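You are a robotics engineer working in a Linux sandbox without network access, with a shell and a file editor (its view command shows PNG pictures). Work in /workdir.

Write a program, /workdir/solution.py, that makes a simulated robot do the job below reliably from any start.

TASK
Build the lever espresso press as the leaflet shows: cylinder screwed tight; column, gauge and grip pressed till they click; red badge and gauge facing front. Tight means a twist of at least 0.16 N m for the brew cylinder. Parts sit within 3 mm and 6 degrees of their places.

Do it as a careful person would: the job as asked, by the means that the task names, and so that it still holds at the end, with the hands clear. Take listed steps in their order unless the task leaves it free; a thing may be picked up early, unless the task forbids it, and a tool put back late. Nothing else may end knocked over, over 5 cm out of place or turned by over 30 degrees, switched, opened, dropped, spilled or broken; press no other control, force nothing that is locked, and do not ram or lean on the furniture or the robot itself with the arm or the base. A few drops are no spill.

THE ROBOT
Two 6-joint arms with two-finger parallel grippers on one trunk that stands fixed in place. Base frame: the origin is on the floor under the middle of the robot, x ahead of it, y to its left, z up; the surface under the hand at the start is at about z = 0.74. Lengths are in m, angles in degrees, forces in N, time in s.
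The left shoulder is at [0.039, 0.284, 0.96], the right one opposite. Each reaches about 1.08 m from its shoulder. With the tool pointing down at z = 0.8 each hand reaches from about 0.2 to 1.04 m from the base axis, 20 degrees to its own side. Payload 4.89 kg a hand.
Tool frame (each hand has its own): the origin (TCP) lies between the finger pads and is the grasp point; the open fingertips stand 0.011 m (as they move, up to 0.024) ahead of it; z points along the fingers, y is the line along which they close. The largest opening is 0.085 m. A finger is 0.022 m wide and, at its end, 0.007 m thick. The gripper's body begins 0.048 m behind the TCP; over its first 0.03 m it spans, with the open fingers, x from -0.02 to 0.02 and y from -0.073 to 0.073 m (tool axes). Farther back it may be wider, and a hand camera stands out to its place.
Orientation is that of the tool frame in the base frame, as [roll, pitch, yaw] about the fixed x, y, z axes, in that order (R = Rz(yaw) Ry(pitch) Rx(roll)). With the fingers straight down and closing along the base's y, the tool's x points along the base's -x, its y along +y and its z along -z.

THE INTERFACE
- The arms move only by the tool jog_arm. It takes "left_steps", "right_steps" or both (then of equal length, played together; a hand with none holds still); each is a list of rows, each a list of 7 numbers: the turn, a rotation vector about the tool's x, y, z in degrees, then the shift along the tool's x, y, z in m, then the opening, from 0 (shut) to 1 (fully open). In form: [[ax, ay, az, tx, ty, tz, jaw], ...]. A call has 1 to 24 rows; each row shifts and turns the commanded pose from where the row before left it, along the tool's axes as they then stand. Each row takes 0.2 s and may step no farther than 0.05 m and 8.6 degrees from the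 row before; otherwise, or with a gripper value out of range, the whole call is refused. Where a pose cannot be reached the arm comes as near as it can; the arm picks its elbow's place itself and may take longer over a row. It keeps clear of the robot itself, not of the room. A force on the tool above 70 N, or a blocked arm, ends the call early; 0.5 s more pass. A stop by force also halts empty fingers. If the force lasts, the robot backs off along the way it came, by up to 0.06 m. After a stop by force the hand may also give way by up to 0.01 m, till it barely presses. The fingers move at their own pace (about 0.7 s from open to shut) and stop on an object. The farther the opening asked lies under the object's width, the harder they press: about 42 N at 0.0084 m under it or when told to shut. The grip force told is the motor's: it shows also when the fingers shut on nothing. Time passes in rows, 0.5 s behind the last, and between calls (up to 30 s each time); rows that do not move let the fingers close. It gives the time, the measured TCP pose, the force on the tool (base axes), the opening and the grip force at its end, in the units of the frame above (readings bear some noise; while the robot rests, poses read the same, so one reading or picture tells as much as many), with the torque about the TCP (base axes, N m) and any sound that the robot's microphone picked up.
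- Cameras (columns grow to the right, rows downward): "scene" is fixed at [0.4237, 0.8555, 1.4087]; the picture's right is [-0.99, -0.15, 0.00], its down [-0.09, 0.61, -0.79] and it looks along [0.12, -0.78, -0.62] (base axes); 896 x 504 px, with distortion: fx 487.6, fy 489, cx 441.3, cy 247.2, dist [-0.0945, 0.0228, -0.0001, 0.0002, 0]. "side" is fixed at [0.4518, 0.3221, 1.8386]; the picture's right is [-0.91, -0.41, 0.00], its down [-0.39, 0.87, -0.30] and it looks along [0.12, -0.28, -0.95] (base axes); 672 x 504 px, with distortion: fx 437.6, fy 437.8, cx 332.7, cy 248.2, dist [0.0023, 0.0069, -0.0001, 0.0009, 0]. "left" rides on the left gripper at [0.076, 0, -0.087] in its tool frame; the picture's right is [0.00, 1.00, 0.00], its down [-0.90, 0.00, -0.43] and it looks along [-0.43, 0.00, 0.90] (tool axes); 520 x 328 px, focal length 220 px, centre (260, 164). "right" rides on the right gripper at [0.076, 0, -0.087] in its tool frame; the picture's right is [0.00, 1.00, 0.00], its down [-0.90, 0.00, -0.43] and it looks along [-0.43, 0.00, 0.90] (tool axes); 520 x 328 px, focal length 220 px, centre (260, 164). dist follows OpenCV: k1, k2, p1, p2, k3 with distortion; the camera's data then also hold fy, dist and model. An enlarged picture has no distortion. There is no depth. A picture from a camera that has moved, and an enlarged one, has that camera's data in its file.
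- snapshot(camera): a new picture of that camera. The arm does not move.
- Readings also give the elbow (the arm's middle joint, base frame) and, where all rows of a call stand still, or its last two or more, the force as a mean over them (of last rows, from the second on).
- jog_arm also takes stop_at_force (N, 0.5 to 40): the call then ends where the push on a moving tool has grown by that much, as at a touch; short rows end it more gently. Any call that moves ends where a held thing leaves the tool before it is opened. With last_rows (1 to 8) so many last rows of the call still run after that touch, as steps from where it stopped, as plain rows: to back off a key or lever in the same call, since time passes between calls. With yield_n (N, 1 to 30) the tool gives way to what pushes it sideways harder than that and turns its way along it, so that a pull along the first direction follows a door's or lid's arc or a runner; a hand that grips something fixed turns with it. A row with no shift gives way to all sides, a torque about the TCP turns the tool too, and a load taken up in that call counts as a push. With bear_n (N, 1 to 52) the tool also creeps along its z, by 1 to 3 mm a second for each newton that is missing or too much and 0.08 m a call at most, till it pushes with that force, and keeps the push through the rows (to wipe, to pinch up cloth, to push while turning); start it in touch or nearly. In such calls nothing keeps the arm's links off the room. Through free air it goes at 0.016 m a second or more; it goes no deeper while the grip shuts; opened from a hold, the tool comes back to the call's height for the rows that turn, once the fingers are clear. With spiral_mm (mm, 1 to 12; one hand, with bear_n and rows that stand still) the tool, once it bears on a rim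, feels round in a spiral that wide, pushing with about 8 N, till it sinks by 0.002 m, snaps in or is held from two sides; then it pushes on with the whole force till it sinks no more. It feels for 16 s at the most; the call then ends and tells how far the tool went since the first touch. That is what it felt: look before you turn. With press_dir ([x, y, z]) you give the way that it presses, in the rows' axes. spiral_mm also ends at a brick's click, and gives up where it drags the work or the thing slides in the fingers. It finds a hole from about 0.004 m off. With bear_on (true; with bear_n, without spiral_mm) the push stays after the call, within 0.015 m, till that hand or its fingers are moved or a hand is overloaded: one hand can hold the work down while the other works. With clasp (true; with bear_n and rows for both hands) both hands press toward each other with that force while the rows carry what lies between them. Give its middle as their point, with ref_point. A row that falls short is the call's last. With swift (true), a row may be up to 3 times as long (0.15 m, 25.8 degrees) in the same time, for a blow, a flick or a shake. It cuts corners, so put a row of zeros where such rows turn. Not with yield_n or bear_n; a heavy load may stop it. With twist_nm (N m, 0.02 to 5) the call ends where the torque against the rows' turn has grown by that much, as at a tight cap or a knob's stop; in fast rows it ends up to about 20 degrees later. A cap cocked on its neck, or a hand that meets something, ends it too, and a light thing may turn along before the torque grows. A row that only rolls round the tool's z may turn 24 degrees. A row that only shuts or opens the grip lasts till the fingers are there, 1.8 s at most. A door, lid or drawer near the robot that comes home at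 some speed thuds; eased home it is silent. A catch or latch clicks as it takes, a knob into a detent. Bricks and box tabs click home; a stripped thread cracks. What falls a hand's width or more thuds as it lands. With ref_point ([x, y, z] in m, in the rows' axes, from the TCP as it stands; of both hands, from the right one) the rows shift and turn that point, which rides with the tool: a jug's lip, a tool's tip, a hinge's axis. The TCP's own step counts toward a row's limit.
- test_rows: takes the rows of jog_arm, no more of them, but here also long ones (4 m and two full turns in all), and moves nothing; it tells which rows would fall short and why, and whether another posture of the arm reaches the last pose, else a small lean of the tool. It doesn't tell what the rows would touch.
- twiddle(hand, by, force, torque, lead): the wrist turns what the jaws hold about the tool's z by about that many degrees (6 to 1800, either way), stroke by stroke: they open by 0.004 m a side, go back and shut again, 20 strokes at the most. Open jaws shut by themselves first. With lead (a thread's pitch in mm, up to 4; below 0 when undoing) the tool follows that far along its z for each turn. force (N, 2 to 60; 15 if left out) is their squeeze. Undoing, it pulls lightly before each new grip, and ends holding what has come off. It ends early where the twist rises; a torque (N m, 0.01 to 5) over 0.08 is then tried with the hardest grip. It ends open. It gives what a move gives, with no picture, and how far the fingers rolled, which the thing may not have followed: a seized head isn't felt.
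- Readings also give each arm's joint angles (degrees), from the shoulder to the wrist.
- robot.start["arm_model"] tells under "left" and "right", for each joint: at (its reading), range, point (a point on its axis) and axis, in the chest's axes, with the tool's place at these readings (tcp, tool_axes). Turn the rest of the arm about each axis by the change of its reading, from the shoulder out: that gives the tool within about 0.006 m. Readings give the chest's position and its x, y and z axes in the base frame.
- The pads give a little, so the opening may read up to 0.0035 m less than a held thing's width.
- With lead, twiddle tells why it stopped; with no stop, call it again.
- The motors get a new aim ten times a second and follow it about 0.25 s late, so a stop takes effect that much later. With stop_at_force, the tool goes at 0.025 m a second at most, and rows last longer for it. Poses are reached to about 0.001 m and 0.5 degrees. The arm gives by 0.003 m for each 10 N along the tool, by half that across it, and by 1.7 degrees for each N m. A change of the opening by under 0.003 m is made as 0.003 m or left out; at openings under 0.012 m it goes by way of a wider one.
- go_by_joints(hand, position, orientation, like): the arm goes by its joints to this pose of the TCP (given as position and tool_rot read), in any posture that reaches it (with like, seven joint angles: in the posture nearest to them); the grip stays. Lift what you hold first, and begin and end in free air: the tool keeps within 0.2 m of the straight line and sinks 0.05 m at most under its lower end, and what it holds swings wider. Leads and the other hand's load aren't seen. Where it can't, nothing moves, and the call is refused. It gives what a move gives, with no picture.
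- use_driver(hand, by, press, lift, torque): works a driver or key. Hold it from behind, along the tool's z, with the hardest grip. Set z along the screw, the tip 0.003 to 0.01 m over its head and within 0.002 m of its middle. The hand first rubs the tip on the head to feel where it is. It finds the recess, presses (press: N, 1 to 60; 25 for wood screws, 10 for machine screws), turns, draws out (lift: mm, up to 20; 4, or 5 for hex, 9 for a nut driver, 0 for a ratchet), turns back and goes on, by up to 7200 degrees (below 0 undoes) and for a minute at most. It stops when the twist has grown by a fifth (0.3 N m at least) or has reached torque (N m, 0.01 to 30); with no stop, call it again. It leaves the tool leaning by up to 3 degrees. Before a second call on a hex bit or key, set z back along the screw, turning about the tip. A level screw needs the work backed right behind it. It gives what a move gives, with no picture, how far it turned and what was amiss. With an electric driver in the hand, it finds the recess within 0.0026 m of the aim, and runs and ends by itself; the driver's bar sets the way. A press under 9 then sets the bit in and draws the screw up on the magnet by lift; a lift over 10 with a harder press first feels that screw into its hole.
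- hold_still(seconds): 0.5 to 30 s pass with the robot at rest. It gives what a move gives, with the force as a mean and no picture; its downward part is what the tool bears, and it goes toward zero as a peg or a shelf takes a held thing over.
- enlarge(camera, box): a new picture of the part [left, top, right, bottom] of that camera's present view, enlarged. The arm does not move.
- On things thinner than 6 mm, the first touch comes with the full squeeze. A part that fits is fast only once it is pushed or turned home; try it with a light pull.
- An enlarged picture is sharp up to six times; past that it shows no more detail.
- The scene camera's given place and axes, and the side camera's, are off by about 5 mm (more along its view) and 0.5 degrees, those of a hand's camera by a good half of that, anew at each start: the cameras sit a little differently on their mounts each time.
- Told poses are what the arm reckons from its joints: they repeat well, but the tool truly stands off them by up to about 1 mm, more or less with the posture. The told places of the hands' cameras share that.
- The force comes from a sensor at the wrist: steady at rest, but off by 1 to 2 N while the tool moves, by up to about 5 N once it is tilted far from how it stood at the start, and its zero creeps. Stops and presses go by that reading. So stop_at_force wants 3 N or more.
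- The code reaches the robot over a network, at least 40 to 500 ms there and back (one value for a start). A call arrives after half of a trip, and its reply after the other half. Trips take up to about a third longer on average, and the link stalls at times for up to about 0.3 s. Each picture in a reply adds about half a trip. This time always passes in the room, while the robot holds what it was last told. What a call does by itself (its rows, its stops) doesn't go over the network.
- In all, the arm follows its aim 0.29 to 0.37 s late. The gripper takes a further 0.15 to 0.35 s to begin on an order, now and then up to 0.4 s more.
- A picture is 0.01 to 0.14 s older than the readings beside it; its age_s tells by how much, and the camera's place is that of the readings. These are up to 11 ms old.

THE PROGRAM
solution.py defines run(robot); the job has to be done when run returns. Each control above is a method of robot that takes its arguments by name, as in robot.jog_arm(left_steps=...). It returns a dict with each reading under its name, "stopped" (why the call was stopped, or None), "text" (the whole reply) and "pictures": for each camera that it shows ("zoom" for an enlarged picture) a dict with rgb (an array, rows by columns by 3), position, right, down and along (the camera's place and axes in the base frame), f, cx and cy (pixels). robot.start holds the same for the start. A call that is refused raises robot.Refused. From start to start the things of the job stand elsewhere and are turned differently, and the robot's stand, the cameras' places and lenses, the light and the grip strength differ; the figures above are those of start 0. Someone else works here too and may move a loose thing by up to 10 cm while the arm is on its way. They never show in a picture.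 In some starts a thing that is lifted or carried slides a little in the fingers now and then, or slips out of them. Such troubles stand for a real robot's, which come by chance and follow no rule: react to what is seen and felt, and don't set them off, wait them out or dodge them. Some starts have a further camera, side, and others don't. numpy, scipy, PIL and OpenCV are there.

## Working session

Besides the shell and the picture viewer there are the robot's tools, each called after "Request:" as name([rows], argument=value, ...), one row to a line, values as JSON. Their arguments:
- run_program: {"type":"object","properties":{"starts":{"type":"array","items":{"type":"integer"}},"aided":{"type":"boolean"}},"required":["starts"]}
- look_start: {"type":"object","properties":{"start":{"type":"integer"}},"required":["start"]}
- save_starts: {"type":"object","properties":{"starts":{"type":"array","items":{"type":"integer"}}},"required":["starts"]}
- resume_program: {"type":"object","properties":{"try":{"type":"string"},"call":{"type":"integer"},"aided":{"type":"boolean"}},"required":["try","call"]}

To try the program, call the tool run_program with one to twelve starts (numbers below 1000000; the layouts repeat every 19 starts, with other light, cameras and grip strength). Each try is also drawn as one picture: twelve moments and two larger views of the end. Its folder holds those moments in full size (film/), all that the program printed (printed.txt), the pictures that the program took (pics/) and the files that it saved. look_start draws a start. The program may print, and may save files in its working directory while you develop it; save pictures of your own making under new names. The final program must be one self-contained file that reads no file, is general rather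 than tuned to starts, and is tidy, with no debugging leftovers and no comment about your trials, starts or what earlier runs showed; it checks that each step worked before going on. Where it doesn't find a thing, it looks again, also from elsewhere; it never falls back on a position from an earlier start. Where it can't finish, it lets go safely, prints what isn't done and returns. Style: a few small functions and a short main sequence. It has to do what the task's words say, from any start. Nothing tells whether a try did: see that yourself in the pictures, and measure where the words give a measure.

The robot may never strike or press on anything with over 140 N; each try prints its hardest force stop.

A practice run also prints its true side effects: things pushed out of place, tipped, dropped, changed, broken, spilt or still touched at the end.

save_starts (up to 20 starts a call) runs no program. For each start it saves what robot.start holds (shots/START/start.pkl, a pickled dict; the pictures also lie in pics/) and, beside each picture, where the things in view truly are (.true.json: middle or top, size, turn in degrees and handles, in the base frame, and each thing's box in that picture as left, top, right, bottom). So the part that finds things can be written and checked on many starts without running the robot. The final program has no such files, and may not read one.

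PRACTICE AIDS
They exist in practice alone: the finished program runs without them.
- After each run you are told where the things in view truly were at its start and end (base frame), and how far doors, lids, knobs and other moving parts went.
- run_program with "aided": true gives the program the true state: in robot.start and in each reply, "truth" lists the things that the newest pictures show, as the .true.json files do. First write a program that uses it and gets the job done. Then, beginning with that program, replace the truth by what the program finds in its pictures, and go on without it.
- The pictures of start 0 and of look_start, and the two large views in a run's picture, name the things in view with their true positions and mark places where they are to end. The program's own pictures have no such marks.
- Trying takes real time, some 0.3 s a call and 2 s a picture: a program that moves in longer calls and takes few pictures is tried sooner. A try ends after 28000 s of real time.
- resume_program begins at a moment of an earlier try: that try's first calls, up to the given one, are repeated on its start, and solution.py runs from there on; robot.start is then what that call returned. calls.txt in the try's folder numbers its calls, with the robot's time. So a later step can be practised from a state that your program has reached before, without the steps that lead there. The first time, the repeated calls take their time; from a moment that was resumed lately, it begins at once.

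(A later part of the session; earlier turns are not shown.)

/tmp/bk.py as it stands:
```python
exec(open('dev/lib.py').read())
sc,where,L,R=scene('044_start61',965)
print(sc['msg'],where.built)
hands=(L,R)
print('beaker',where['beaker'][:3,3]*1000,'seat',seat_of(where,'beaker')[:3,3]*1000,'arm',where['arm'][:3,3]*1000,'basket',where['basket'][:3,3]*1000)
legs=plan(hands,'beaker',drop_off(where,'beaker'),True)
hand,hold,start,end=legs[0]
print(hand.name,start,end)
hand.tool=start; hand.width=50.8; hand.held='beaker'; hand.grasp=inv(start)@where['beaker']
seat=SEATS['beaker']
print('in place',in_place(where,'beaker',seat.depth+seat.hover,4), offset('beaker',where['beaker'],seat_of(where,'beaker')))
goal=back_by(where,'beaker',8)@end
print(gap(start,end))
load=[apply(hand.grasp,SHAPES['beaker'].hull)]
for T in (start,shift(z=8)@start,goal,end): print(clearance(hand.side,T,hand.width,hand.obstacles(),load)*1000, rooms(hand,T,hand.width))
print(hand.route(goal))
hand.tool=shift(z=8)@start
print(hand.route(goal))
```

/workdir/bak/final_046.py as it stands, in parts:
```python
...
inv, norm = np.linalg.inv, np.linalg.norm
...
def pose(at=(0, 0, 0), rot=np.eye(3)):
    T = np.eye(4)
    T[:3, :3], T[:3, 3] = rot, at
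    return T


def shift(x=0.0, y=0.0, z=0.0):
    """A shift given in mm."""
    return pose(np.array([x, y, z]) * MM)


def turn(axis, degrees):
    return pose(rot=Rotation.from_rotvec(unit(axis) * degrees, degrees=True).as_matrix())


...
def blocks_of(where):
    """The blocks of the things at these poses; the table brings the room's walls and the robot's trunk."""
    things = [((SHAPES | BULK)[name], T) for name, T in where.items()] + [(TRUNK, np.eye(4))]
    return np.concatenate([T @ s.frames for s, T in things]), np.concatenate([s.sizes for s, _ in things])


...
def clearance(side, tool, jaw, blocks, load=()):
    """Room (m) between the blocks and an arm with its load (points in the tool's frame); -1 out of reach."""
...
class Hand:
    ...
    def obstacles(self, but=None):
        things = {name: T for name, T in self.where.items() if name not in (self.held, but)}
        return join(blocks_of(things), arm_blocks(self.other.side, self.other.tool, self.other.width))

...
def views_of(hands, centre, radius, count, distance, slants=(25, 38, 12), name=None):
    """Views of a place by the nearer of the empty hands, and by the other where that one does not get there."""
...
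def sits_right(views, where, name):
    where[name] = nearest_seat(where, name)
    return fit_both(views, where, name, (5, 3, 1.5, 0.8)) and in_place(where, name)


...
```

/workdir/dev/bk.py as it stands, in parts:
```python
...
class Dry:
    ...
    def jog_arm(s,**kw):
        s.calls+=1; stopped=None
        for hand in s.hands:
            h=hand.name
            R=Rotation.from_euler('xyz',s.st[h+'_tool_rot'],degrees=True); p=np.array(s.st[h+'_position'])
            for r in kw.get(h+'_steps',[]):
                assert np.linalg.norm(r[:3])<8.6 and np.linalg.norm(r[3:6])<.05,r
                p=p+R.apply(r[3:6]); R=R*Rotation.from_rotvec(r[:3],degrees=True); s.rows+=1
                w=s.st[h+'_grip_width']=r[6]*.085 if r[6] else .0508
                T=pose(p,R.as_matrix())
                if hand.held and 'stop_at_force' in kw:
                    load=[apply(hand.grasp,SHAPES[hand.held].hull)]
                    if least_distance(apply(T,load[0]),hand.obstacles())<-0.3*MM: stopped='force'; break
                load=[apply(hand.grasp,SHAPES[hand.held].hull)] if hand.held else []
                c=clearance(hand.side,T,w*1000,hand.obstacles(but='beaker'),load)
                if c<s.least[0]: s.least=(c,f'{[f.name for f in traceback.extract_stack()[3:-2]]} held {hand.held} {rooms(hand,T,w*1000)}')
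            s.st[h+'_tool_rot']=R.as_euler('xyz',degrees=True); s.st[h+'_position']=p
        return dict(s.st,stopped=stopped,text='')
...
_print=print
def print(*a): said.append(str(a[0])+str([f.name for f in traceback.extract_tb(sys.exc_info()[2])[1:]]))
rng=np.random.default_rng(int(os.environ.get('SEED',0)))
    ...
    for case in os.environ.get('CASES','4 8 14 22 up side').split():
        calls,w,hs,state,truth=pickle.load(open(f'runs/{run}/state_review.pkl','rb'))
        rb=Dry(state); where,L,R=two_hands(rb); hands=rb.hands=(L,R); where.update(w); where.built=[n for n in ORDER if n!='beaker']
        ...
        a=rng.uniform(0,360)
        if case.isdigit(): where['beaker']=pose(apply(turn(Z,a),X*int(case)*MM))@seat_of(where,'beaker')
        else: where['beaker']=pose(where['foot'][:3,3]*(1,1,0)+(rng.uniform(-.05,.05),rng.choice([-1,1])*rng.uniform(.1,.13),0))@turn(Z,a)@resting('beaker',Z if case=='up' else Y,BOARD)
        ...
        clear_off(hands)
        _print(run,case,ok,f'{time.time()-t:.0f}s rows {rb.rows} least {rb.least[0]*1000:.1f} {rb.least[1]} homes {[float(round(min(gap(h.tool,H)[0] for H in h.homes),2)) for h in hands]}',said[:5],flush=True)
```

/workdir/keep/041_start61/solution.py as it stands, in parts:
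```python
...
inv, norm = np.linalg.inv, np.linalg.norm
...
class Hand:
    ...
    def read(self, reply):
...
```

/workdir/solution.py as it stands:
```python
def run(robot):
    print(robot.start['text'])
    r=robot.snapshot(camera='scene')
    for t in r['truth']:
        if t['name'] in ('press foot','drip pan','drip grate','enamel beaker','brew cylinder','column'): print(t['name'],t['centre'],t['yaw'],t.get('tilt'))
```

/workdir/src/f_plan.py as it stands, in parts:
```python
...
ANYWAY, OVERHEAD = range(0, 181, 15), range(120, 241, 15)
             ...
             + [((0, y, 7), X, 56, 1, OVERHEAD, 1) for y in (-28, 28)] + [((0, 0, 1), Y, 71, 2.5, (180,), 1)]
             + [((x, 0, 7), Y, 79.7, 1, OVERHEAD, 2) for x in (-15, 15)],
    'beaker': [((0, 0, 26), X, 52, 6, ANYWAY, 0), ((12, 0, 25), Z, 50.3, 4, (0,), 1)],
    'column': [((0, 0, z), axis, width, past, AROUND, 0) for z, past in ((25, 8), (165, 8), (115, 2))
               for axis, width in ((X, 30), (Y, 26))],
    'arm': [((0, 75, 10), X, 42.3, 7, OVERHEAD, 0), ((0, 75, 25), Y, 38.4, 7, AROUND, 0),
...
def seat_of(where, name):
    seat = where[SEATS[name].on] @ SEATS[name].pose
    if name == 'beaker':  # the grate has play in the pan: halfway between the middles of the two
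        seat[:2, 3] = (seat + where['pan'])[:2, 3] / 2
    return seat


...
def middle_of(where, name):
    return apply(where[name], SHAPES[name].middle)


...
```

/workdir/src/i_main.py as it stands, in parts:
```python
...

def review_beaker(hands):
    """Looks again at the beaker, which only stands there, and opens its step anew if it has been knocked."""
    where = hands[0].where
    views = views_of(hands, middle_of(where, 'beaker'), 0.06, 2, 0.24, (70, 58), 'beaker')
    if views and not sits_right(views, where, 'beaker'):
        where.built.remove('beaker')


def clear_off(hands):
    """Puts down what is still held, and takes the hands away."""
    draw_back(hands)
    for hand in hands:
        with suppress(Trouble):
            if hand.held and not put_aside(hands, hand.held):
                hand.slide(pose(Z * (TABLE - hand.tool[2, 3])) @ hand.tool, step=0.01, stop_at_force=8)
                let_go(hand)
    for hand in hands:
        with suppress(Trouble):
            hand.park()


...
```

Request:
resume_program(try="049_start80", call=516, aided=true)

```text
start 80: the program ran to its end; ended at 1038 s after 1 calls; force stops 0; side effects: press cylinder is still touched; picture: runs/050_start80/film.png
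truly, at the start (base frame, m): press foot middle [0.657, 0.007, 0.765], turned -114.0 degrees; drip pan middle [0.509, 0.359, 0.757], turned 49.0 degrees; drip grate middle [0.638, 0.294, 0.753], turned 141.0 degrees; enamel beaker middle [0.54, 0.201, 0.774], turned -141.0 degrees; brew arm middle [0.797, 0.221, 0.766], turned -39.0 degrees; press basket middle [0.514, -0.175, 0.764], turned 16.0 degrees; shower plate middle [0.552, -0.241, 0.753], turned -89.0 degrees; heat sleeve middle [0.643, -0.175, 0.764], turned 172.0 degrees; piston middle [0.64, -0.244, 0.782], turned -89.0 degrees; lever middle [0.71, -0.226, 0.759], turned 1.0 degrees; hinge pin middle [0.764, -0.299, 0.758], turned -179.0 degrees; column middle [0.738, 0.362, 0.766], turned 151.0 degrees; brew cylinder middle [0.597, -0.33, 0.777], turned 131.0 degrees; pressure gauge middle [0.805, -0.357, 0.756], turned 66.0 degrees; lever grip middle [0.761, -0.178, 0.762], turned 1.0 degrees; frame board middle [0.646, 0.314, 0.757], turned -82.0 degrees
truly, at the end (base frame, m): press foot middle [0.572, 0.031, 0.765], turned -82.0 degrees; drip pan middle [0.555, 0.028, 0.766], turned 98.0 degrees; drip grate middle [0.555, 0.023, 0.776], turned 96.0 degrees; enamel beaker middle [0.524, 0.149, 0.77], turned 155.0 degrees; brew arm middle [0.587, 0.017, 0.869], turned -82.0 degrees; press basket middle [0.554, 0.029, 0.859], turned 57.0 degrees; shower plate middle [0.554, 0.029, 0.874], turned -44.0 degrees; heat sleeve middle [0.643, -0.175, 0.764], turned 172.0 degrees; piston middle [0.64, -0.244, 0.782], turned -89.0 degrees; lever middle [0.71, -0.226, 0.759], turned 1.0 degrees; hinge pin middle [0.764, -0.299, 0.758], turned -179.0 degrees; column middle [0.629, 0.039, 0.863], turned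 -81.0 degrees; brew cylinder middle [0.554, 0.029, 0.894], turned 4.0 degrees; pressure gauge middle [0.805, -0.357, 0.756], turned 66.0 degrees; lever grip middle [0.761, -0.178, 0.762], turned 1.0 degrees; lever board middle [0.652, -0.243, 0.749], turned -89.0 degrees
clock: 1037.7
left_position: [0.38, 0.42, 1.0802]
left_tool_rot: [179.8, -0.1, -179.8]
left_force: [-0.1, 0.4, 0.2]
left_moment: [-0.04, -0.02, -0.02]
left_grip_width: 0.0547
left_finger_force: 0.1
left_joint angles: [-24.5, -28.2, 0.0, 120.0, 91.8, 90.3, -24.4]
left_elbow: [-0.1201, 0.3301, 1.335]
right_position: [0.5556, 0.0276, 0.9191]
right_tool_rot: [180.0, 1.4, 147.2]
right_force: [-1.3, -2.9, -0.3]
right_moment: [0.0, -0.07, -0.18]
right_grip_width: 0.0504
right_finger_force: 42.4
right_joint angles: [31.0, 28.3, 0.0, 88.0, 117.0, 91.3, 63.8]
right_elbow: [0.2289, -0.3099, 1.3339]
right joints allow a turn about the tool's z of: [110.0, -230.0]
chest position: [-0.0002, -0.0003, 0.9601]
chest axes: [[1.0, 0.0001, 0.0001], [-0.0001, 1.0, 0.0001], [-0.0001, -0.0001, 1.0]]
stopped in row 18 (right hand): the torque grew by the amount asked; the commanded pose is now the measured one
press foot [0.572, 0.031, 0.765] -82.0 0
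drip pan [0.555, 0.028, 0.766] 98.0 0
drip grate [0.555, 0.023, 0.776] 96.0 6
enamel beaker [0.524, 0.149, 0.77] 155.0 169
column [0.629, 0.039, 0.863] -81.0 0
brew cylinder [0.554, 0.029, 0.894] 4.0 1
```

Request:
resume_program(try="049_start80", call=492, aided=true)

```text
start 80: the program ran to its end; ended at 986 s after 1 calls; force stops 0; side effects: press cylinder is still touched; picture: runs/051_start80/film.png
truly, at the start (base frame, m): press foot middle [0.657, 0.007, 0.765], turned -114.0 degrees; drip pan middle [0.509, 0.359, 0.757], turned 49.0 degrees; drip grate middle [0.638, 0.294, 0.753], turned 141.0 degrees; enamel beaker middle [0.54, 0.201, 0.774], turned -141.0 degrees; brew arm middle [0.797, 0.221, 0.766], turned -39.0 degrees; press basket middle [0.514, -0.175, 0.764], turned 16.0 degrees; shower plate middle [0.552, -0.241, 0.753], turned -89.0 degrees; heat sleeve middle [0.643, -0.175, 0.764], turned 172.0 degrees; piston middle [0.64, -0.244, 0.782], turned -89.0 degrees; lever middle [0.71, -0.226, 0.759], turned 1.0 degrees; hinge pin middle [0.764, -0.299, 0.758], turned -179.0 degrees; column middle [0.738, 0.362, 0.766], turned 151.0 degrees; brew cylinder middle [0.597, -0.33, 0.777], turned 131.0 degrees; pressure gauge middle [0.805, -0.357, 0.756], turned 66.0 degrees; lever grip middle [0.761, -0.178, 0.762], turned 1.0 degrees; frame board middle [0.646, 0.314, 0.757], turned -82.0 degrees
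truly, at the end (base frame, m): press foot middle [0.572, 0.031, 0.765], turned -82.0 degrees; drip pan middle [0.555, 0.028, 0.766], turned 98.0 degrees; drip grate middle [0.555, 0.023, 0.777], turned 96.0 degrees; enamel beaker middle [0.524, 0.149, 0.77], turned 155.0 degrees; brew arm middle [0.587, 0.018, 0.869], turned -82.0 degrees; press basket middle [0.554, 0.03, 0.859], turned 57.0 degrees; shower plate middle [0.553, 0.03, 0.874], turned -44.0 degrees; heat sleeve middle [0.643, -0.175, 0.764], turned 172.0 degrees; piston middle [0.64, -0.244, 0.782], turned -89.0 degrees; lever middle [0.71, -0.226, 0.759], turned 1.0 degrees; hinge pin middle [0.764, -0.299, 0.758], turned -179.0 degrees; column middle [0.629, 0.04, 0.863], turned -81.0 degrees; brew cylinder middle [0.554, 0.03, 0.895], turned 56.0 degrees; pressure gauge middle [0.805, -0.357, 0.756], turned 66.0 degrees; lever grip middle [0.761, -0.178, 0.762], turned 1.0 degrees; lever board middle [0.652, -0.243, 0.749], turned -89.0 degrees
clock: 985.5
left_position: [0.3802, 0.4196, 1.0802]
left_tool_rot: [179.7, -0.1, -179.8]
left_force: [-0.1, 0.5, 0.4]
left_moment: [-0.08, -0.03, -0.02]
left_grip_width: 0.0547
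left_finger_force: 0.1
left_joint angles: [-24.5, -28.2, 0.0, 120.0, 91.8, 90.3, -24.4]
left_elbow: [-0.1201, 0.3301, 1.335]
right_position: [0.5559, 0.0281, 0.9195]
right_tool_rot: [179.7, 1.3, 135.6]
right_force: [6.6, -12.3, 4.9]
right_moment: [-0.36, 0.03, 0.06]
right_grip_width: 0.05
right_finger_force: 42.3
right_joint angles: [31.0, 28.4, 0.0, 87.9, 116.9, 91.2, 75.4]
right_elbow: [0.2299, -0.3099, 1.3339]
right joints allow a turn about the tool's z of: [100.0, -250.0]
chest position: [-0.0, -0.0005, 0.9601]
chest axes: [[1.0, 0.0, -0.0001], [0.0, 1.0, 0.0004], [0.0001, -0.0004, 1.0]]
press foot [0.572, 0.031, 0.765] -82.0 0
drip pan [0.555, 0.028, 0.766] 98.0 0
drip grate [0.555, 0.023, 0.777] 96.0 6
enamel beaker [0.524, 0.149, 0.77] 155.0 169
column [0.629, 0.04, 0.863] -81.0 0
brew cylinder [0.554, 0.03, 0.895] 56.0 1
```

View /workdir/runs/049_start80/film/07_945s.png

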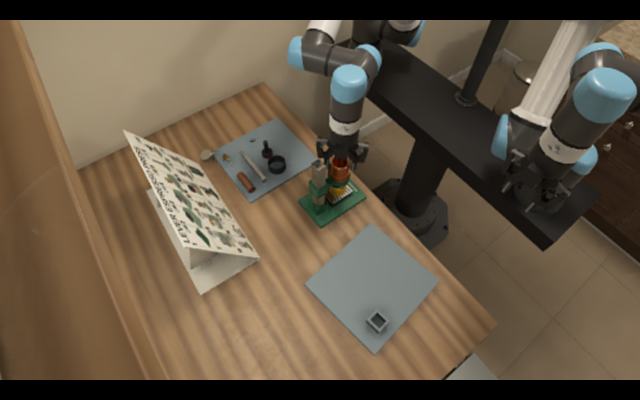

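```bash
cd /workdir && cat > dev/peek2.py <<'E'
import numpy as np
from scipy.spatial.transform import Rotation as Ro
def show(robot,r,tag):
    s=robot.snapshot(camera='scene')
    print(tag,*[np.round(r['right_'+k],4) for k in ('position','tool_rot','force','moment','grip_width')],r['right_joint angles'],r['stopped'])
    print('     ',[(t['name'].split()[-1],t['centre'],t['yaw'],t.get('tilt')) for t in s['truth'] if t['name'] in ('press foot','enamel beaker','brew cylinder')])
def T(r):
    M=np.eye(4); M[:3,:3]=Ro.from_euler('xyz',r['right_tool_rot'],degrees=True).as_matrix(); M[:3,3]=r['right_position']; return M
def run(robot):
    r=dict(robot.start,stopped=None); show(robot,r,'start'); S=T(r)
    for k in range(3):
        r=robot.jog_arm(right_steps=[[0]*7]); show(robot,r,'shut')
        r=robot.jog_arm(right_steps=[[0,0,5,0,0,0,0]]*18,bear_n=4,twist_nm=0.1); show(robot,r,'stroke')
        r=robot.jog_arm(right_steps=[[0]*6+[62/85]]); show(robot,r,'open')
        r=robot.jog_arm(right_steps=[[0,0,-90/13,0,0,0,62/85]]*13); show(robot,r,'back')
        for i in range(3):
            D=np.linalg.inv(T(r))@S
            r=robot.jog_arm(right_steps=[[*Ro.from_matrix(D[:3,:3]).as_rotvec(degrees=True),*D[:3,3],62/85]]+[[0]*6+[62/85]]*2); show(robot,r,'settle')
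E
cp dev/peek2.py solution.py
```

```text
(no output)
```

Request:
resume_program(try="049_start80", call=476, aided=true)

```text
start 80: the program ran to its end; ended at 996 s after 43 calls; force stops 0; side effects: none; picture: runs/052_start80/film.png
truly, at the start (base frame, m): press foot middle [0.657, 0.007, 0.765], turned -114.0 degrees; drip pan middle [0.509, 0.359, 0.757], turned 49.0 degrees; drip grate middle [0.638, 0.294, 0.753], turned 141.0 degrees; enamel beaker middle [0.54, 0.201, 0.774], turned -141.0 degrees; brew arm middle [0.797, 0.221, 0.766], turned -39.0 degrees; press basket middle [0.514, -0.175, 0.764], turned 16.0 degrees; shower plate middle [0.552, -0.241, 0.753], turned -89.0 degrees; heat sleeve middle [0.643, -0.175, 0.764], turned 172.0 degrees; piston middle [0.64, -0.244, 0.782], turned -89.0 degrees; lever middle [0.71, -0.226, 0.759], turned 1.0 degrees; hinge pin middle [0.764, -0.299, 0.758], turned -179.0 degrees; column middle [0.738, 0.362, 0.766], turned 151.0 degrees; brew cylinder middle [0.597, -0.33, 0.777], turned 131.0 degrees; pressure gauge middle [0.805, -0.357, 0.756], turned 66.0 degrees; lever grip middle [0.761, -0.178, 0.762], turned 1.0 degrees; frame board middle [0.646, 0.314, 0.757], turned -82.0 degrees
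truly, at the end (base frame, m): press foot middle [0.571, 0.034, 0.765], turned -90.0 degrees; drip pan middle [0.553, 0.033, 0.766], turned 90.0 degrees; drip grate middle [0.554, 0.033, 0.773], turned 91.0 degrees; enamel beaker middle [0.553, 0.033, 0.803], turned -159.0 degrees; brew arm middle [0.584, 0.018, 0.869], turned -89.0 degrees; press basket middle [0.553, 0.033, 0.859], turned 41.0 degrees; shower plate middle [0.553, 0.034, 0.874], turned -59.0 degrees; heat sleeve middle [0.643, -0.175, 0.764], turned 172.0 degrees; piston middle [0.64, -0.244, 0.782], turned -89.0 degrees; lever middle [0.71, -0.226, 0.759], turned 1.0 degrees; hinge pin middle [0.764, -0.299, 0.758], turned -179.0 degrees; column middle [0.628, 0.034, 0.863], turned -89.0 degrees; brew cylinder middle [0.553, 0.033, 0.894], turned 2.0 degrees; pressure gauge middle [0.805, -0.357, 0.756], turned 66.0 degrees; lever grip middle [0.761, -0.178, 0.762], turned 1.0 degrees; lever board middle [0.652, -0.243, 0.749], turned -89.0 degrees
.0, 0), ('beaker', [0.553, 0.033, 0.803], -159.0, 0), ('cylinder', [0.553, 0.033, 0.894], 72.0, 1)]
settle [0.5522 0.0333 0.9183] [-179.     0.5 -134.6] [-0.3  0.2 -0.2] [-0.03 -0.04  0.  ] 0.0625 [31.4, 28.5, 0.0, 88.0, 117.2, 90.9, -13.9] None
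      [('foot', [0.571, 0.034, 0.765], -90.0, 0), ('beaker', [0.553, 0.033, 0.803], -159.0, 0), ('cylinder', [0.553, 0.033, 0.894], 72.0, 1)]
shut [0.5527 0.0329 0.9187] [-178.8    0.5 -134.7] [ 1.7 -1.3  2.3] [-0.11 -0.02  0.01] 0.0508 [31.4, 28.4, 0.0, 88.0, 117.2, 91.0, -13.9] None
      [('foot', [0.571, 0.034, 0.765], -90.0, 0), ('beaker', [0.553, 0.033, 0.803], -159.0, 0), ('cylinder', [0.553, 0.033, 0.894], 72.0, 1)]
stroke [0.553  0.0331 0.9181] [180.    1.  154.3] [0.7 0.1 0.1] [-0.08  0.01 -0.13] 0.0508 [31.4, 28.6, 0.0, 87.8, 116.9, 90.8, 57.0] stopped in row 16 (right hand): the torque grew by the amount asked; the commanded pose is now the measured one
      [('foot', [0.571, 0.034, 0.765], -90.0, 0), ('beaker', [0.553, 0.033, 0.803], -159.0, 0), ('cylinder', [0.553, 0.033, 0.894], 1.0, 1)]
open [0.553  0.0331 0.9181] [-179.9    1.   154.7] [-0.4  0.6 -0.3] [-0.1  -0.04  0.  ] 0.0625 [31.3, 28.6, 0.0, 87.8, 116.8, 90.8, 56.6] None
      [('foot', [0.571, 0.034, 0.765], -90.0, 0), ('beaker', [0.553, 0.033, 0.803], -159.0, 0), ('cylinder', [0.553, 0.033, 0.894], 2.0, 1)]
back [0.5531 0.033  0.9179] [-1.792e+02 -1.000e-01 -1.152e+02] [ 0.1  0.2 -0.3] [-0.02  0.03  0.  ] 0.0625 [31.3, 28.7, 0.0, 87.6, 116.6, 90.7, -33.5] None
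      [('foot', [0.571, 0.034, 0.765], -90.0, 0), ('beaker', [0.553, 0.033, 0.803], -159.0, 0), ('cylinder', [0.553, 0.033, 0.894], 2.0, 1)]
settle [0.5523 0.0335 0.9182] [-178.9    0.8 -134.5] [-0.2  0.4  0.1] [-0.06 -0.02  0.01] 0.0625 [31.4, 28.3, 0.0, 88.4, 117.8, 90.9, -14.1] None
      [('foot', [0.571, 0.034, 0.765], -90.0, 0), ('beaker', [0.553, 0.033, 0.803], -159.0, 0), ('cylinder', [0.553, 0.033, 0.894], 2.0, 1)]
settle [0.5524 0.0333 0.9169] [-179.3    0.3 -133.9] [ 0.   0.8 -0.1] [-0.1  0.   0. ] 0.0625 [31.3, 28.6, 0.0, 87.9, 116.9, 90.6, -14.8] None
      [('foot', [0.571, 0.034, 0.765], -90.0, 0), ('beaker', [0.553, 0.033, 0.803], -159.0, 0), ('cylinder', [0.553, 0.033, 0.894], 2.0, 1)]
settle [0.5523 0.0335 0.9179] [-178.8    0.3 -134.4] [-0.5  0.6  0.4] [-0.07 -0.07  0.  ] 0.0625 [31.5, 28.5, 0.0, 87.9, 117.1, 91.1, -14.1] None
      [('foot', [0.571, 0.034, 0.765], -90.0, 0), ('beaker', [0.553, 0.033, 0.803], -159.0, 0), ('cylinder', [0.553, 0.033, 0.894], 2.0, 1)]
```

```bash
cd /workdir && cut -c1-200 runs/052_start80/printed.txt; grep -h "stroke" runs/03[1-4]*/printed.txt runs/04*/printed.txt | sed 's/.*stroke \([0-9]*\) z \([0-9.]*\) force \[\([^]]*\)\].*/\1 \3/' | awk '{printf "%.0f ", sqrt($2*$2+$3*$3)} END{print ""}'
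```

```text
start [0.5526 0.0334 0.9177] [-179.1    0.5 -134.3] [-0.2  0.3 -0.3] [-0.04  0.    0.01] 0.0625 [31.3, 28.5, 0.0, 88.0, 117.2, 90.7, -14.4] None
      [('foot', [0.571, 0.034, 0.765], -90.0, 0), ('beaker', [0.553, 0.033, 0.803], -159.0, 0), ('cylinder', [0.553, 0.033, 0.896], -108.0, 1)]
shut [0.5531 0.033  0.918 ] [-179.1    0.5 -134.3] [0.  0.2 0.1] [-0.18 -0.2   0.01] 0.0508 [31.3, 28.5, 0.0, 88.0, 117.2, 90.7, -14.4] None
      [('foot', [0.571, 0.034, 0.765], -90.0, 0), ('beaker', [0.553, 0.033, 0.803], -159.0, 0), ('cylinder', [0.553, 0.033, 0.896], -108.0, 1)]
stroke [0.5531 0.0331 0.9172] [179.6   0.6 135.7] [ 1.7 -1.9  2.7] [ 0.01 -0.12  0.04] 0.0508 [31.2, 28.6, 0.0, 87.9, 117.0, 90.4, 75.5] None
      [('foot', [0.571, 0.034, 0.765], -90.0, 0), ('beaker', [0.553, 0.033, 0.803], -159.0, 0), ('cylinder', [0.553, 0.033, 0.895], 162.0, 1)]
open [0.5531 0.033  0.9172] [179.6   0.5 135.7] [-0.6  0.1 -0.1] [-0.03 -0.08  0.  ] 0.0625 [31.2, 28.6, 0.0, 87.9, 117.0, 90.4, 75.5] None
      [('foot', [0.571, 0.034, 0.765], -90.0, 0), ('beaker', [0.553, 0.033, 0.803], -159.0, 0), ('cylinder', [0.553, 0.033, 0.895], 162.0, 1)]
back [0.5528 0.0332 0.9158] [-179.1    0.5 -134.2] [-1.2  0.2  0.7] [-0.02 -0.16  0.02] 0.0625 [31.3, 28.6, 0.0, 88.1, 117.4, 90.7, -14.5] None
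      [('foot', [0.571, 0.034, 0.765], -90.0, 0), ('beaker', [0.553, 0.033, 0.803], -159.0, 0), ('cylinder', [0.553, 0.033, 0.895], 162.0, 1)]
settle [0.5528 0.0333 0.9181] [-179.2    0.5 -134.2] [-0.5  0.2  0.2] [-0.02 -0.06  0.  ] 0.0625 [31.3, 28.5, 0.0, 88.0, 117.1, 90.6, -14.5] None
      [('foot', [0.571, 0.034, 0.765], -90.0, 0), ('beaker', [0.553, 0.033, 0.803], -159.0, 0), ('cylinder', [0.553, 0.033, 0.895], 162.0, 1)]
settle [0.5528 0.0333 0.918 ] [-179.2    0.5 -134.2] [-0.3  0.2  0.2] [-0.03 -0.04  0.  ] 0.0625 [31.3, 28.5, 0.0, 88.0, 117.1, 90.6, -14.5] None
      [('foot', [0.571, 0.034, 0.765], -90.0, 0), ('beaker', [0.553, 0.033, 0.803], -159.0, 0), ('cylinder', [0.553, 0.033, 0.895], 162.0, 1)]
settle [0.552  0.0338 0.9168] [-179.2    0.5 -134.7] [-0.5  0.1  0.4] [ 0.   -0.06  0.01] 0.0625 [31.4, 28.5, 0.0, 88.1, 117.3, 90.7, -13.9] None
      [('foot', [0.571, 0.034, 0.765], -90.0, 0), ('beaker', [0.553, 0.033, 0.803], -159.0, 0), ('cylinder', [0.553, 0.033, 0.895], 162.0, 1)]
shut [0.5528 0.033  0.9175] [-179.     0.5 -134.8] [ 2.2 -1.1  0.4] [-0.08  0.03  0.02] 0.0508 [31.3, 28.5, 0.0, 88.1, 117.3, 90.8, -13.9] None
      [('foot', [0.571, 0.034, 0.765], -90.0, 0), ('beaker', [0.553, 0.033, 0.803], -159.0, 0), ('cylinder', [0.553, 0.033, 0.895], 162.0, 1)]
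stroke [0.5529 0.0331 0.9164] [179.6   0.7 135.5] [ 1.8 -1.3  1.9] [-0.07 -0.01  0.03] 0.0508 [31.3, 28.6, 0.0, 87.9, 117.1, 90.6, 75.8] None
      [('foot', [0.571, 0.034, 0.765], -90.0, 0), ('beaker', [0.553, 0.033, 0.803], -159.0, 0), ('cylinder', [0.553, 0.033, 0.894], 72.0, 1)]
open [0.5522 0.0338 0.9155] [179.6   0.7 135.4] [-0.1  0.2  0.1] [-0.01 -0.01  0.  ] 0.0625 [31.3, 28.7, 0.0, 88.1, 117.3, 90.6, 75.9] None
      [('foot', [0.571, 0.034, 0.765], -90.0, 0), ('beaker', [0.553, 0.033, 0.803], -159.0, 0), ('cylinder', [0.553, 0.033, 0.894], 72.0, 1)]
back [0.5522 0.0338 0.9151] [-179.3    0.3 -134.6] [-0.8  0.7 -0.5] [-0.09 -0.12 -0.01] 0.0625 [31.4, 28.7, 0.0, 88.0, 117.2, 90.6, -14.0] None
      [('foot', [0.571, 0.034, 0.765], -90.0, 0), ('beaker', [0.553, 0.033, 0.803], -159.0, 0), ('cylinder', [0.553, 0.033, 0.894], 72.0, 1)]
settle [0.5524 0.0334 0.918 ] [-178.8    0.4 -134.2] [ 0.3  0.3 -0.7] [-0.04  0.05  0.  ] 0.0625 [31.5, 28.5, 0.0, 87.9, 117.1, 91.1, -14.3] None
      [('foot', [0.571, 0.034, 0.765], -90.0, 0), ('beaker', [0.553, 0.033, 0.803], -159.0, 0), ('cylinder', [0.553, 0.033, 0.894], 72.0, 1)]
settle [0.5529 0.0331 0.9173] [-179.3    0.8 -134.2] [-0.3  0.5  0.1] [-0.08 -0.04  0.  ] 0.0625 [31.2, 28.4, 0.0, 88.3, 117.7, 90.4, -14.6] None
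      [('foot', [0.571, 0.034, 0.765], -90.0, 0), ('beaker', [0.553, 0.033, 0.803], -159.0, 0), ('cylinder', [0.553, 0.033, 0.894], 72.0, 1)]
settle [0.5522 0.0333 0.9183] [-179.     0.5 -134.6] [-0.3  0.2 -0.2] [-0.03 -0.04  0.  ] 0.0625 [31.4, 28.5, 0.0, 88.0, 117.2, 90.9, -13.9] None
      [('foot', [0.571, 0.034, 0.765], -90.0, 0), ('beaker', [0.553, 0.033, 0.803], -159.0, 0), ('cylinder', [0.553, 0.033, 0.894], 72.0, 1)]
shut [0.5527 0.0329 0.9187] [-178.8    0.5 -134.7] [ 1.7 -1.3  2.3] [-0.11 -0.02  0.01] 0.0508 [31.4, 28.4, 0.0, 88.0, 117.2, 91.0, -13.9] None
      [('foot', [0.571, 0.034, 0.765], -90.0, 0), ('beaker', [0.553, 0.033, 0.803], -159.0, 0), ('cylinder', [0.553, 0.033, 0.894], 72.0, 1)]
stroke [0.553  0.0331 0.9181] [180.    1.  154.3] [0.7 0.1 0.1] [-0.08  0.01 -0.13] 0.0508 [31.4, 28.6, 0.0, 87.8, 116.9, 90.8, 57.0] stopped in row 16 (right hand): the torque grew by the amount aske
      [('foot', [0.571, 0.034, 0.765], -90.0, 0), ('beaker', [0.553, 0.033, 0.803], -159.0, 0), ('cylinder', [0.553, 0.033, 0.894], 1.0, 1)]
open [0.553  0.0331 0.9181] [-179.9    1.   154.7] [-0.4  0.6 -0.3] [-0.1  -0.04  0.  ] 0.0625 [31.3, 28.6, 0.0, 87.8, 116.8, 90.8, 56.6] None
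      [('foot', [0.571, 0.034, 0.765], -90.0, 0), ('beaker', [0.553, 0.033, 0.803], -159.0, 0), ('cylinder', [0.553, 0.033, 0.894], 2.0, 1)]
back [0.5531 0.033  0.9179] [-1.792e+02 -1.000e-01 -1.152e+02] [ 0.1  0.2 -0.3] [-0.02  0.03  0.  ] 0.0625 [31.3, 28.7, 0.0, 87.6, 116.6, 90.7, -33.5] None
      [('foot', [0.571, 0.034, 0.765], -90.0, 0), ('beaker', [0.553, 0.033, 0.803], -159.0, 0), ('cylinder', [0.553, 0.033, 0.894], 2.0, 1)]
settle [0.5523 0.0335 0.9182] [-178.9    0.8 -134.5] [-0.2  0.4  0.1] [-0.06 -0.02  0.01] 0.0625 [31.4, 28.3, 0.0, 88.4, 117.8, 90.9, -14.1] None
      [('foot', [0.571, 0.034, 0.765], -90.0, 0), ('beaker', [0.553, 0.033, 0.803], -159.0, 0), ('cylinder', [0.553, 0.033, 0.894], 2.0, 1)]
settle [0.5524 0.0333 0.9169] [-179.3    0.3 -133.9] [ 0.   0.8 -0.1] [-0.1  0.   0. ] 0.0625 [31.3, 28.6, 0.0, 87.9, 116.9, 90.6, -14.8] None
      [('foot', [0.571, 0.034, 0.765], -90.0, 0), ('beaker', [0.553, 0.033, 0.803], -159.0, 0), ('cylinder', [0.553, 0.033, 0.894], 2.0, 1)]
settle [0.5523 0.0335 0.9179] [-178.8    0.3 -134.4] [-0.5  0.6  0.4] [-0.07 -0.07  0.  ] 0.0625 [31.5, 28.5, 0.0, 87.9, 117.1, 91.1, -14.1] None
      [('foot', [0.571, 0.034, 0.765], -90.0, 0), ('beaker', [0.553, 0.033, 0.803], -159.0, 0), ('cylinder', [0.553, 0.033, 0.894], 2.0, 1)]
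0 4 4 0 2 0 0 2 1 1 1 1 1 1 5 3 2 1 1 0 1 1 1 0 1 1 1 0 1 1 4 1 1 2 1 4 3 1 4 4 0 0 3 2 2 2 3 1 0 5 4 0 4 1 1 1 1 0 2 3 3 2 1 5 2 5 5 5 1 2 1 1 1 0 0 1 1 4 3 4 4 4 1 0 0 1 0 0 3 0 1 4 1 1 1 2 1 0 1 2 2 1 2 1 1 
```

```bash
cd /workdir && python3 - <<'E'
s=open('dev/peek2.py').read()
s=s[:s.index('def run')]+'''def run(robot):
    print(robot.start['text'].split('chest axes')[1][60:])
    r=dict(robot.start,stopped=None); show(robot,r,'start')
    r=robot.jog_arm(right_steps=[[0]*6+[62/85]]); show(robot,r,'open'); print(r['text'].split('chest axes')[1][60:])
    r=robot.jog_arm(right_steps=[[0,0,-90/13,0,0,0,62/85]]*13); show(robot,r,'back'); print(r['text'].split('chest axes')[1][60:])
'''
open('solution.py','w').write(s)
E
```

```text
(no output)
```

Request:
resume_program(try="049_start80", call=484, aided=true)

```text
start 80: the program ran to its end; ended at 974 s after 5 calls; force stops 0; side effects: none; picture: runs/053_start80/film.png
truly, at the start (base frame, m): press foot middle [0.657, 0.007, 0.765], turned -114.0 degrees; drip pan middle [0.509, 0.359, 0.757], turned 49.0 degrees; drip grate middle [0.638, 0.294, 0.753], turned 141.0 degrees; enamel beaker middle [0.54, 0.201, 0.774], turned -141.0 degrees; brew arm middle [0.797, 0.221, 0.766], turned -39.0 degrees; press basket middle [0.514, -0.175, 0.764], turned 16.0 degrees; shower plate middle [0.552, -0.241, 0.753], turned -89.0 degrees; heat sleeve middle [0.643, -0.175, 0.764], turned 172.0 degrees; piston middle [0.64, -0.244, 0.782], turned -89.0 degrees; lever middle [0.71, -0.226, 0.759], turned 1.0 degrees; hinge pin middle [0.764, -0.299, 0.758], turned -179.0 degrees; column middle [0.738, 0.362, 0.766], turned 151.0 degrees; brew cylinder middle [0.597, -0.33, 0.777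], turned 131.0 degrees; pressure gauge middle [0.805, -0.357, 0.756], turned 66.0 degrees; lever grip middle [0.761, -0.178, 0.762], turned 1.0 degrees; frame board middle [0.646, 0.314, 0.757], turned -82.0 degrees
truly, at the end (base frame, m): press foot middle [0.572, 0.031, 0.765], turned -82.0 degrees; drip pan middle [0.555, 0.028, 0.766], turned 98.0 degrees; drip grate middle [0.555, 0.023, 0.776], turned 96.0 degrees; enamel beaker middle [0.524, 0.149, 0.77], turned 155.0 degrees; brew arm middle [0.588, 0.017, 0.869], turned -81.0 degrees; shower plate middle [0.554, 0.028, 0.874], turned -44.0 degrees; heat sleeve middle [0.643, -0.175, 0.764], turned 172.0 degrees; piston middle [0.64, -0.244, 0.782], turned -89.0 degrees; lever middle [0.71, -0.226, 0.759], turned 1.0 degrees; hinge pin middle [0.764, -0.299, 0.758], turned -179.0 degrees; column middle [0.629, 0.039, 0.863], turned -81.0 degrees; brew cylinder middle [0.554, 0.028, 0.894], turned 78.0 degrees; pressure gauge middle [0.805, -0.357, 0.756], turned 66.0 degrees; lever grip middle [0.761, -0.178, 0.762], turned 1.0 degrees; lever board middle [0.652, -0.243, 0.749], turned -89.0 degrees; frame board middle [0.646, 0.314, 0.757], turned -82.0 degrees

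start [0.553  0.0306 0.9147] [180.    1.1 135.4] [ 1.1 -4.1 -0.1] [-0.28  0.15  0.02] 0.0504 [31.3, 28.8, 0.0, 88.0, 116.9, 91.0, 75.9] None
      [('foot', [0.572, 0.031, 0.765], -82.0, 0), ('beaker', [0.529, 0.132, 0.778], 152.0, 156), ('cylinder', [0.555, 0.029, 0.897], 77.0, 0)]
open [0.553  0.0303 0.9151] [-180.     1.1  135.3] [ 0.2  0.9 -0.5] [-0.13  0.04  0.  ] 0.0619 [31.3, 28.7, 0.0, 88.1, 117.1, 91.1, 76.0] None
      [('foot', [0.572, 0.031, 0.765], -82.0, 0), ('beaker', [0.524, 0.149, 0.77], 155.0, 169), ('cylinder', [0.554, 0.028, 0.894], 77.0, 1)]

back [0.5534 0.0327 0.9163] [-179.2    0.9 -134.5] [ 0.3  0.7 -0.3] [-0.09  0.06  0.  ] 0.0619 [31.2, 28.4, 0.0, 88.4, 117.9, 90.5, -14.3] None
      [('foot', [0.572, 0.031, 0.765], -82.0, 0), ('beaker', [0.524, 0.149, 0.77], 155.0, 169), ('cylinder', [0.554, 0.028, 0.894], 78.0, 1)]
```

```bash
cd /workdir && export OMP_NUM_THREADS=1 OPENBLAS_NUM_THREADS=1 && cp bak/final_046.py solution.py && python3 - <<'E'
p='/workdir/src/i_main.py'; s=open(p).read()
a=s.index("def review_beaker"); b=s.index("def clear_off")
s=s[:a]+'''def review(hands):
    """Looks again at the parts that only stand on the foot, from the top down, and opens the steps of knocked ones."""
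    where = hands[0].where
    for name in ('beaker', 'grate', 'pan'):
        views = views_of(hands, middle_of(where, name), 0.06, 2, 0.24, (70, 58), name)
        if not views or sits_right(views, where, name):
            return
        print(f'Trouble: the {name} has been knocked.')
        where.built.remove(name)


'''+s[b:]
s=s.replace("review_beaker(hands)","review(hands)")
open(p,'w').write(s)
p='/workdir/src/f_plan.py'; s=open(p).read()
old="""             + [((x, 0, 7), Y, 79.7, 1, OVERHEAD, 2) for x in (-15, 15)],
"""
new="""             + [((x, 0, 7), Y, 79.7, 1, OVERHEAD, 2) for x in (-15, 15)]
             + [((0, -s * y, z), X, 56, 0, (s * a,), 2) for s in (-1, 1)
                for y, z, a in ((11, 13.4, 45), (20.3, 13.4, 45), (13.3, 15.1, 60), (22.6, 15.1, 60))],
"""
assert old in s
open(p,'w').write(s.replace(old,new))
p='/workdir/dev/bk.py'; s=open(p).read()
s=s.replace("        if case.isdigit():","""        if case[0]=='g':
            where.built.remove('grate'); sg=rng.choice([-1,1]); home=seat_of(where,'grate')
            where['grate']={'s':home@shift(5*sg,0,3)@turn(Y,-6*sg),'f':home@shift(8*sg,0,0),'l':home@shift(0,5*sg,3)@turn(X,4*sg),'t':pose(where['foot'][:3,3]+(0,-.12,0.009))@turn(Z,a)}[case[1]]; case=case[2:]
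        if case.isdigit():""")
s=s.replace("else .0508","else .0508 if where.built[2:3]==['grate'] or 'grate' in where.built or hand.held=='beaker' or norm(middle_of(where,'beaker')-p)<.025 else .0555")
s=s.replace("c=clearance(hand.side,T,w*1000,hand.obstacles(but='beaker'),load)","c=clearance(hand.side,T,w*1000,blocks_of({n:P for n,P in where.items() if n not in('beaker','grate')}),load)")
s=s.replace("        calls,w,hs,state","        label=case\n        calls,w,hs,state").replace("_print(run,case,ok","_print(run,label,ok")
open(p,'w').write(s)
E
(CASES="gsup gfup glup gs8 gtup" timeout 560 python3 dev/bk.py 044_start61 032_start34 > /tmp/b1.txt 2>&1 &) ; CASES="gsup gfup glup gs8 gtup" SEED=4 timeout 560 python3 dev/bk.py 033_start44 034_start46 > /tmp/b2.txt 2>&1; sleep 10; cut -c1-400 /tmp/b1.txt /tmp/b2.txt
```

```text
044_start61 gsup FAILED 219s rows 352 least 23.1 ['locate', 'inspect', 'views_of', 'look', 'stand', 'go', 'slide'] held None grip:23.1 lever:31.1 cylinder:36.2 homes [0.0, 0.0] ["Trouble: no way to handle the grate.['assemble', 'bring', 'take']", "Trouble: no way to handle the grate.['assemble', 'bring', 'take']", "Trouble: no way to handle the grate.['assemble', 'bring', 'take']", "Trouble: no wa
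044_start61 gfup OK 6s rows 393 least -0.2 ['bring', 'insert', 'slide'] held grate pan:5.9 foot:15.9 grip:28.0 homes [0.0, 0.0] ['plan right(60,60)', 'plan left(60,60)']
044_start61 glup FAILED 199s rows 448 least 20.8 ['locate', 'inspect', 'views_of', 'look', 'stand', 'go', 'slide'] held None gauge:20.8 arm:46.6 grip:46.6 homes [0.0, 0.0] ["Trouble: no way to handle the grate.['assemble', 'bring', 'take']", "Trouble: no way to handle the grate.['assemble', 'bring', 'take']", "Trouble: no way to handle the grate.['assemble', 'bring', 'take']", "Trouble: no way to 
044_start61 gs8 FAILED 85s rows 785 least 5.4 ['clear_away', 'put_aside', 'fetch', 'close_in', 'set_jaw'] held None beaker:-0.5 arm:5.4 basket:7.9 homes [0.49, 0.0] ['plan left(69,75)', "Trouble: no free way for the left hand.['assemble', 'clear_away', 'put_aside', 'set_down', 'go']", 'plan left(69,75)', "Trouble: no free way for the left hand.['assemble', 'find', 'put_aside', 'set_down', 'go']", 
033_start44 gsup FAILED 209s rows 712 least 19.9 ['find', 'locate', 'inspect', 'views_of', 'look', 'stand', 'go', 'slide'] held None grip:19.9 lever:61.7 sleeve:86.2 homes [0.0, 0.0] ["Trouble: no way to handle the grate.['assemble', 'bring', 'take']", "Trouble: no way to handle the grate.['assemble', 'bring', 'take']", "Trouble: no way to handle the grate.['assemble', 'bring', 'take']", "Trouble:
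033_start44 gfup OK 21s rows 472 least -0.9 ['bring', 'take', 'fetch', 'lift'] held beaker arm:-0.9 gauge:9.6 cylinder:16.6 homes [0.0, 0.0] ['plan right(60,60)', 'plan right(60,60)']
033_start44 glup OK 6s rows 395 least -0.2 ['bring', 'insert', 'slide'] held grate pan:5.9 foot:15.5 grip:28.4 homes [0.0, 0.0] ['plan right(64,60)', 'plan left(60,60)']
033_start44 gs8 FAILED 181s rows 643 least -0.8 ['clear_away', 'put_aside', 'fetch', 'lift'] held beaker arm:-0.8 basket:5.8 cylinder:6.2 homes [0.0, 0.0] ['plan left(49,45)', "Trouble: no way to handle the grate.['assemble', 'bring', 'take']", "Trouble: no way to handle the grate.['assemble', 'bring', 'take']", "Trouble: no way to handle the grate.['assemble', 'bring', 'take']", "Trouble: no way 
033_start44 gtup OK 9s rows 446 least -0.3 ['bring', 'insert', 'slide'] held grate pan:5.6 foot:15.2 grip:28.6 homes [0.0, 0.0] ['plan right(15,34) left(41,60)', 'plan left(60,60)']
```

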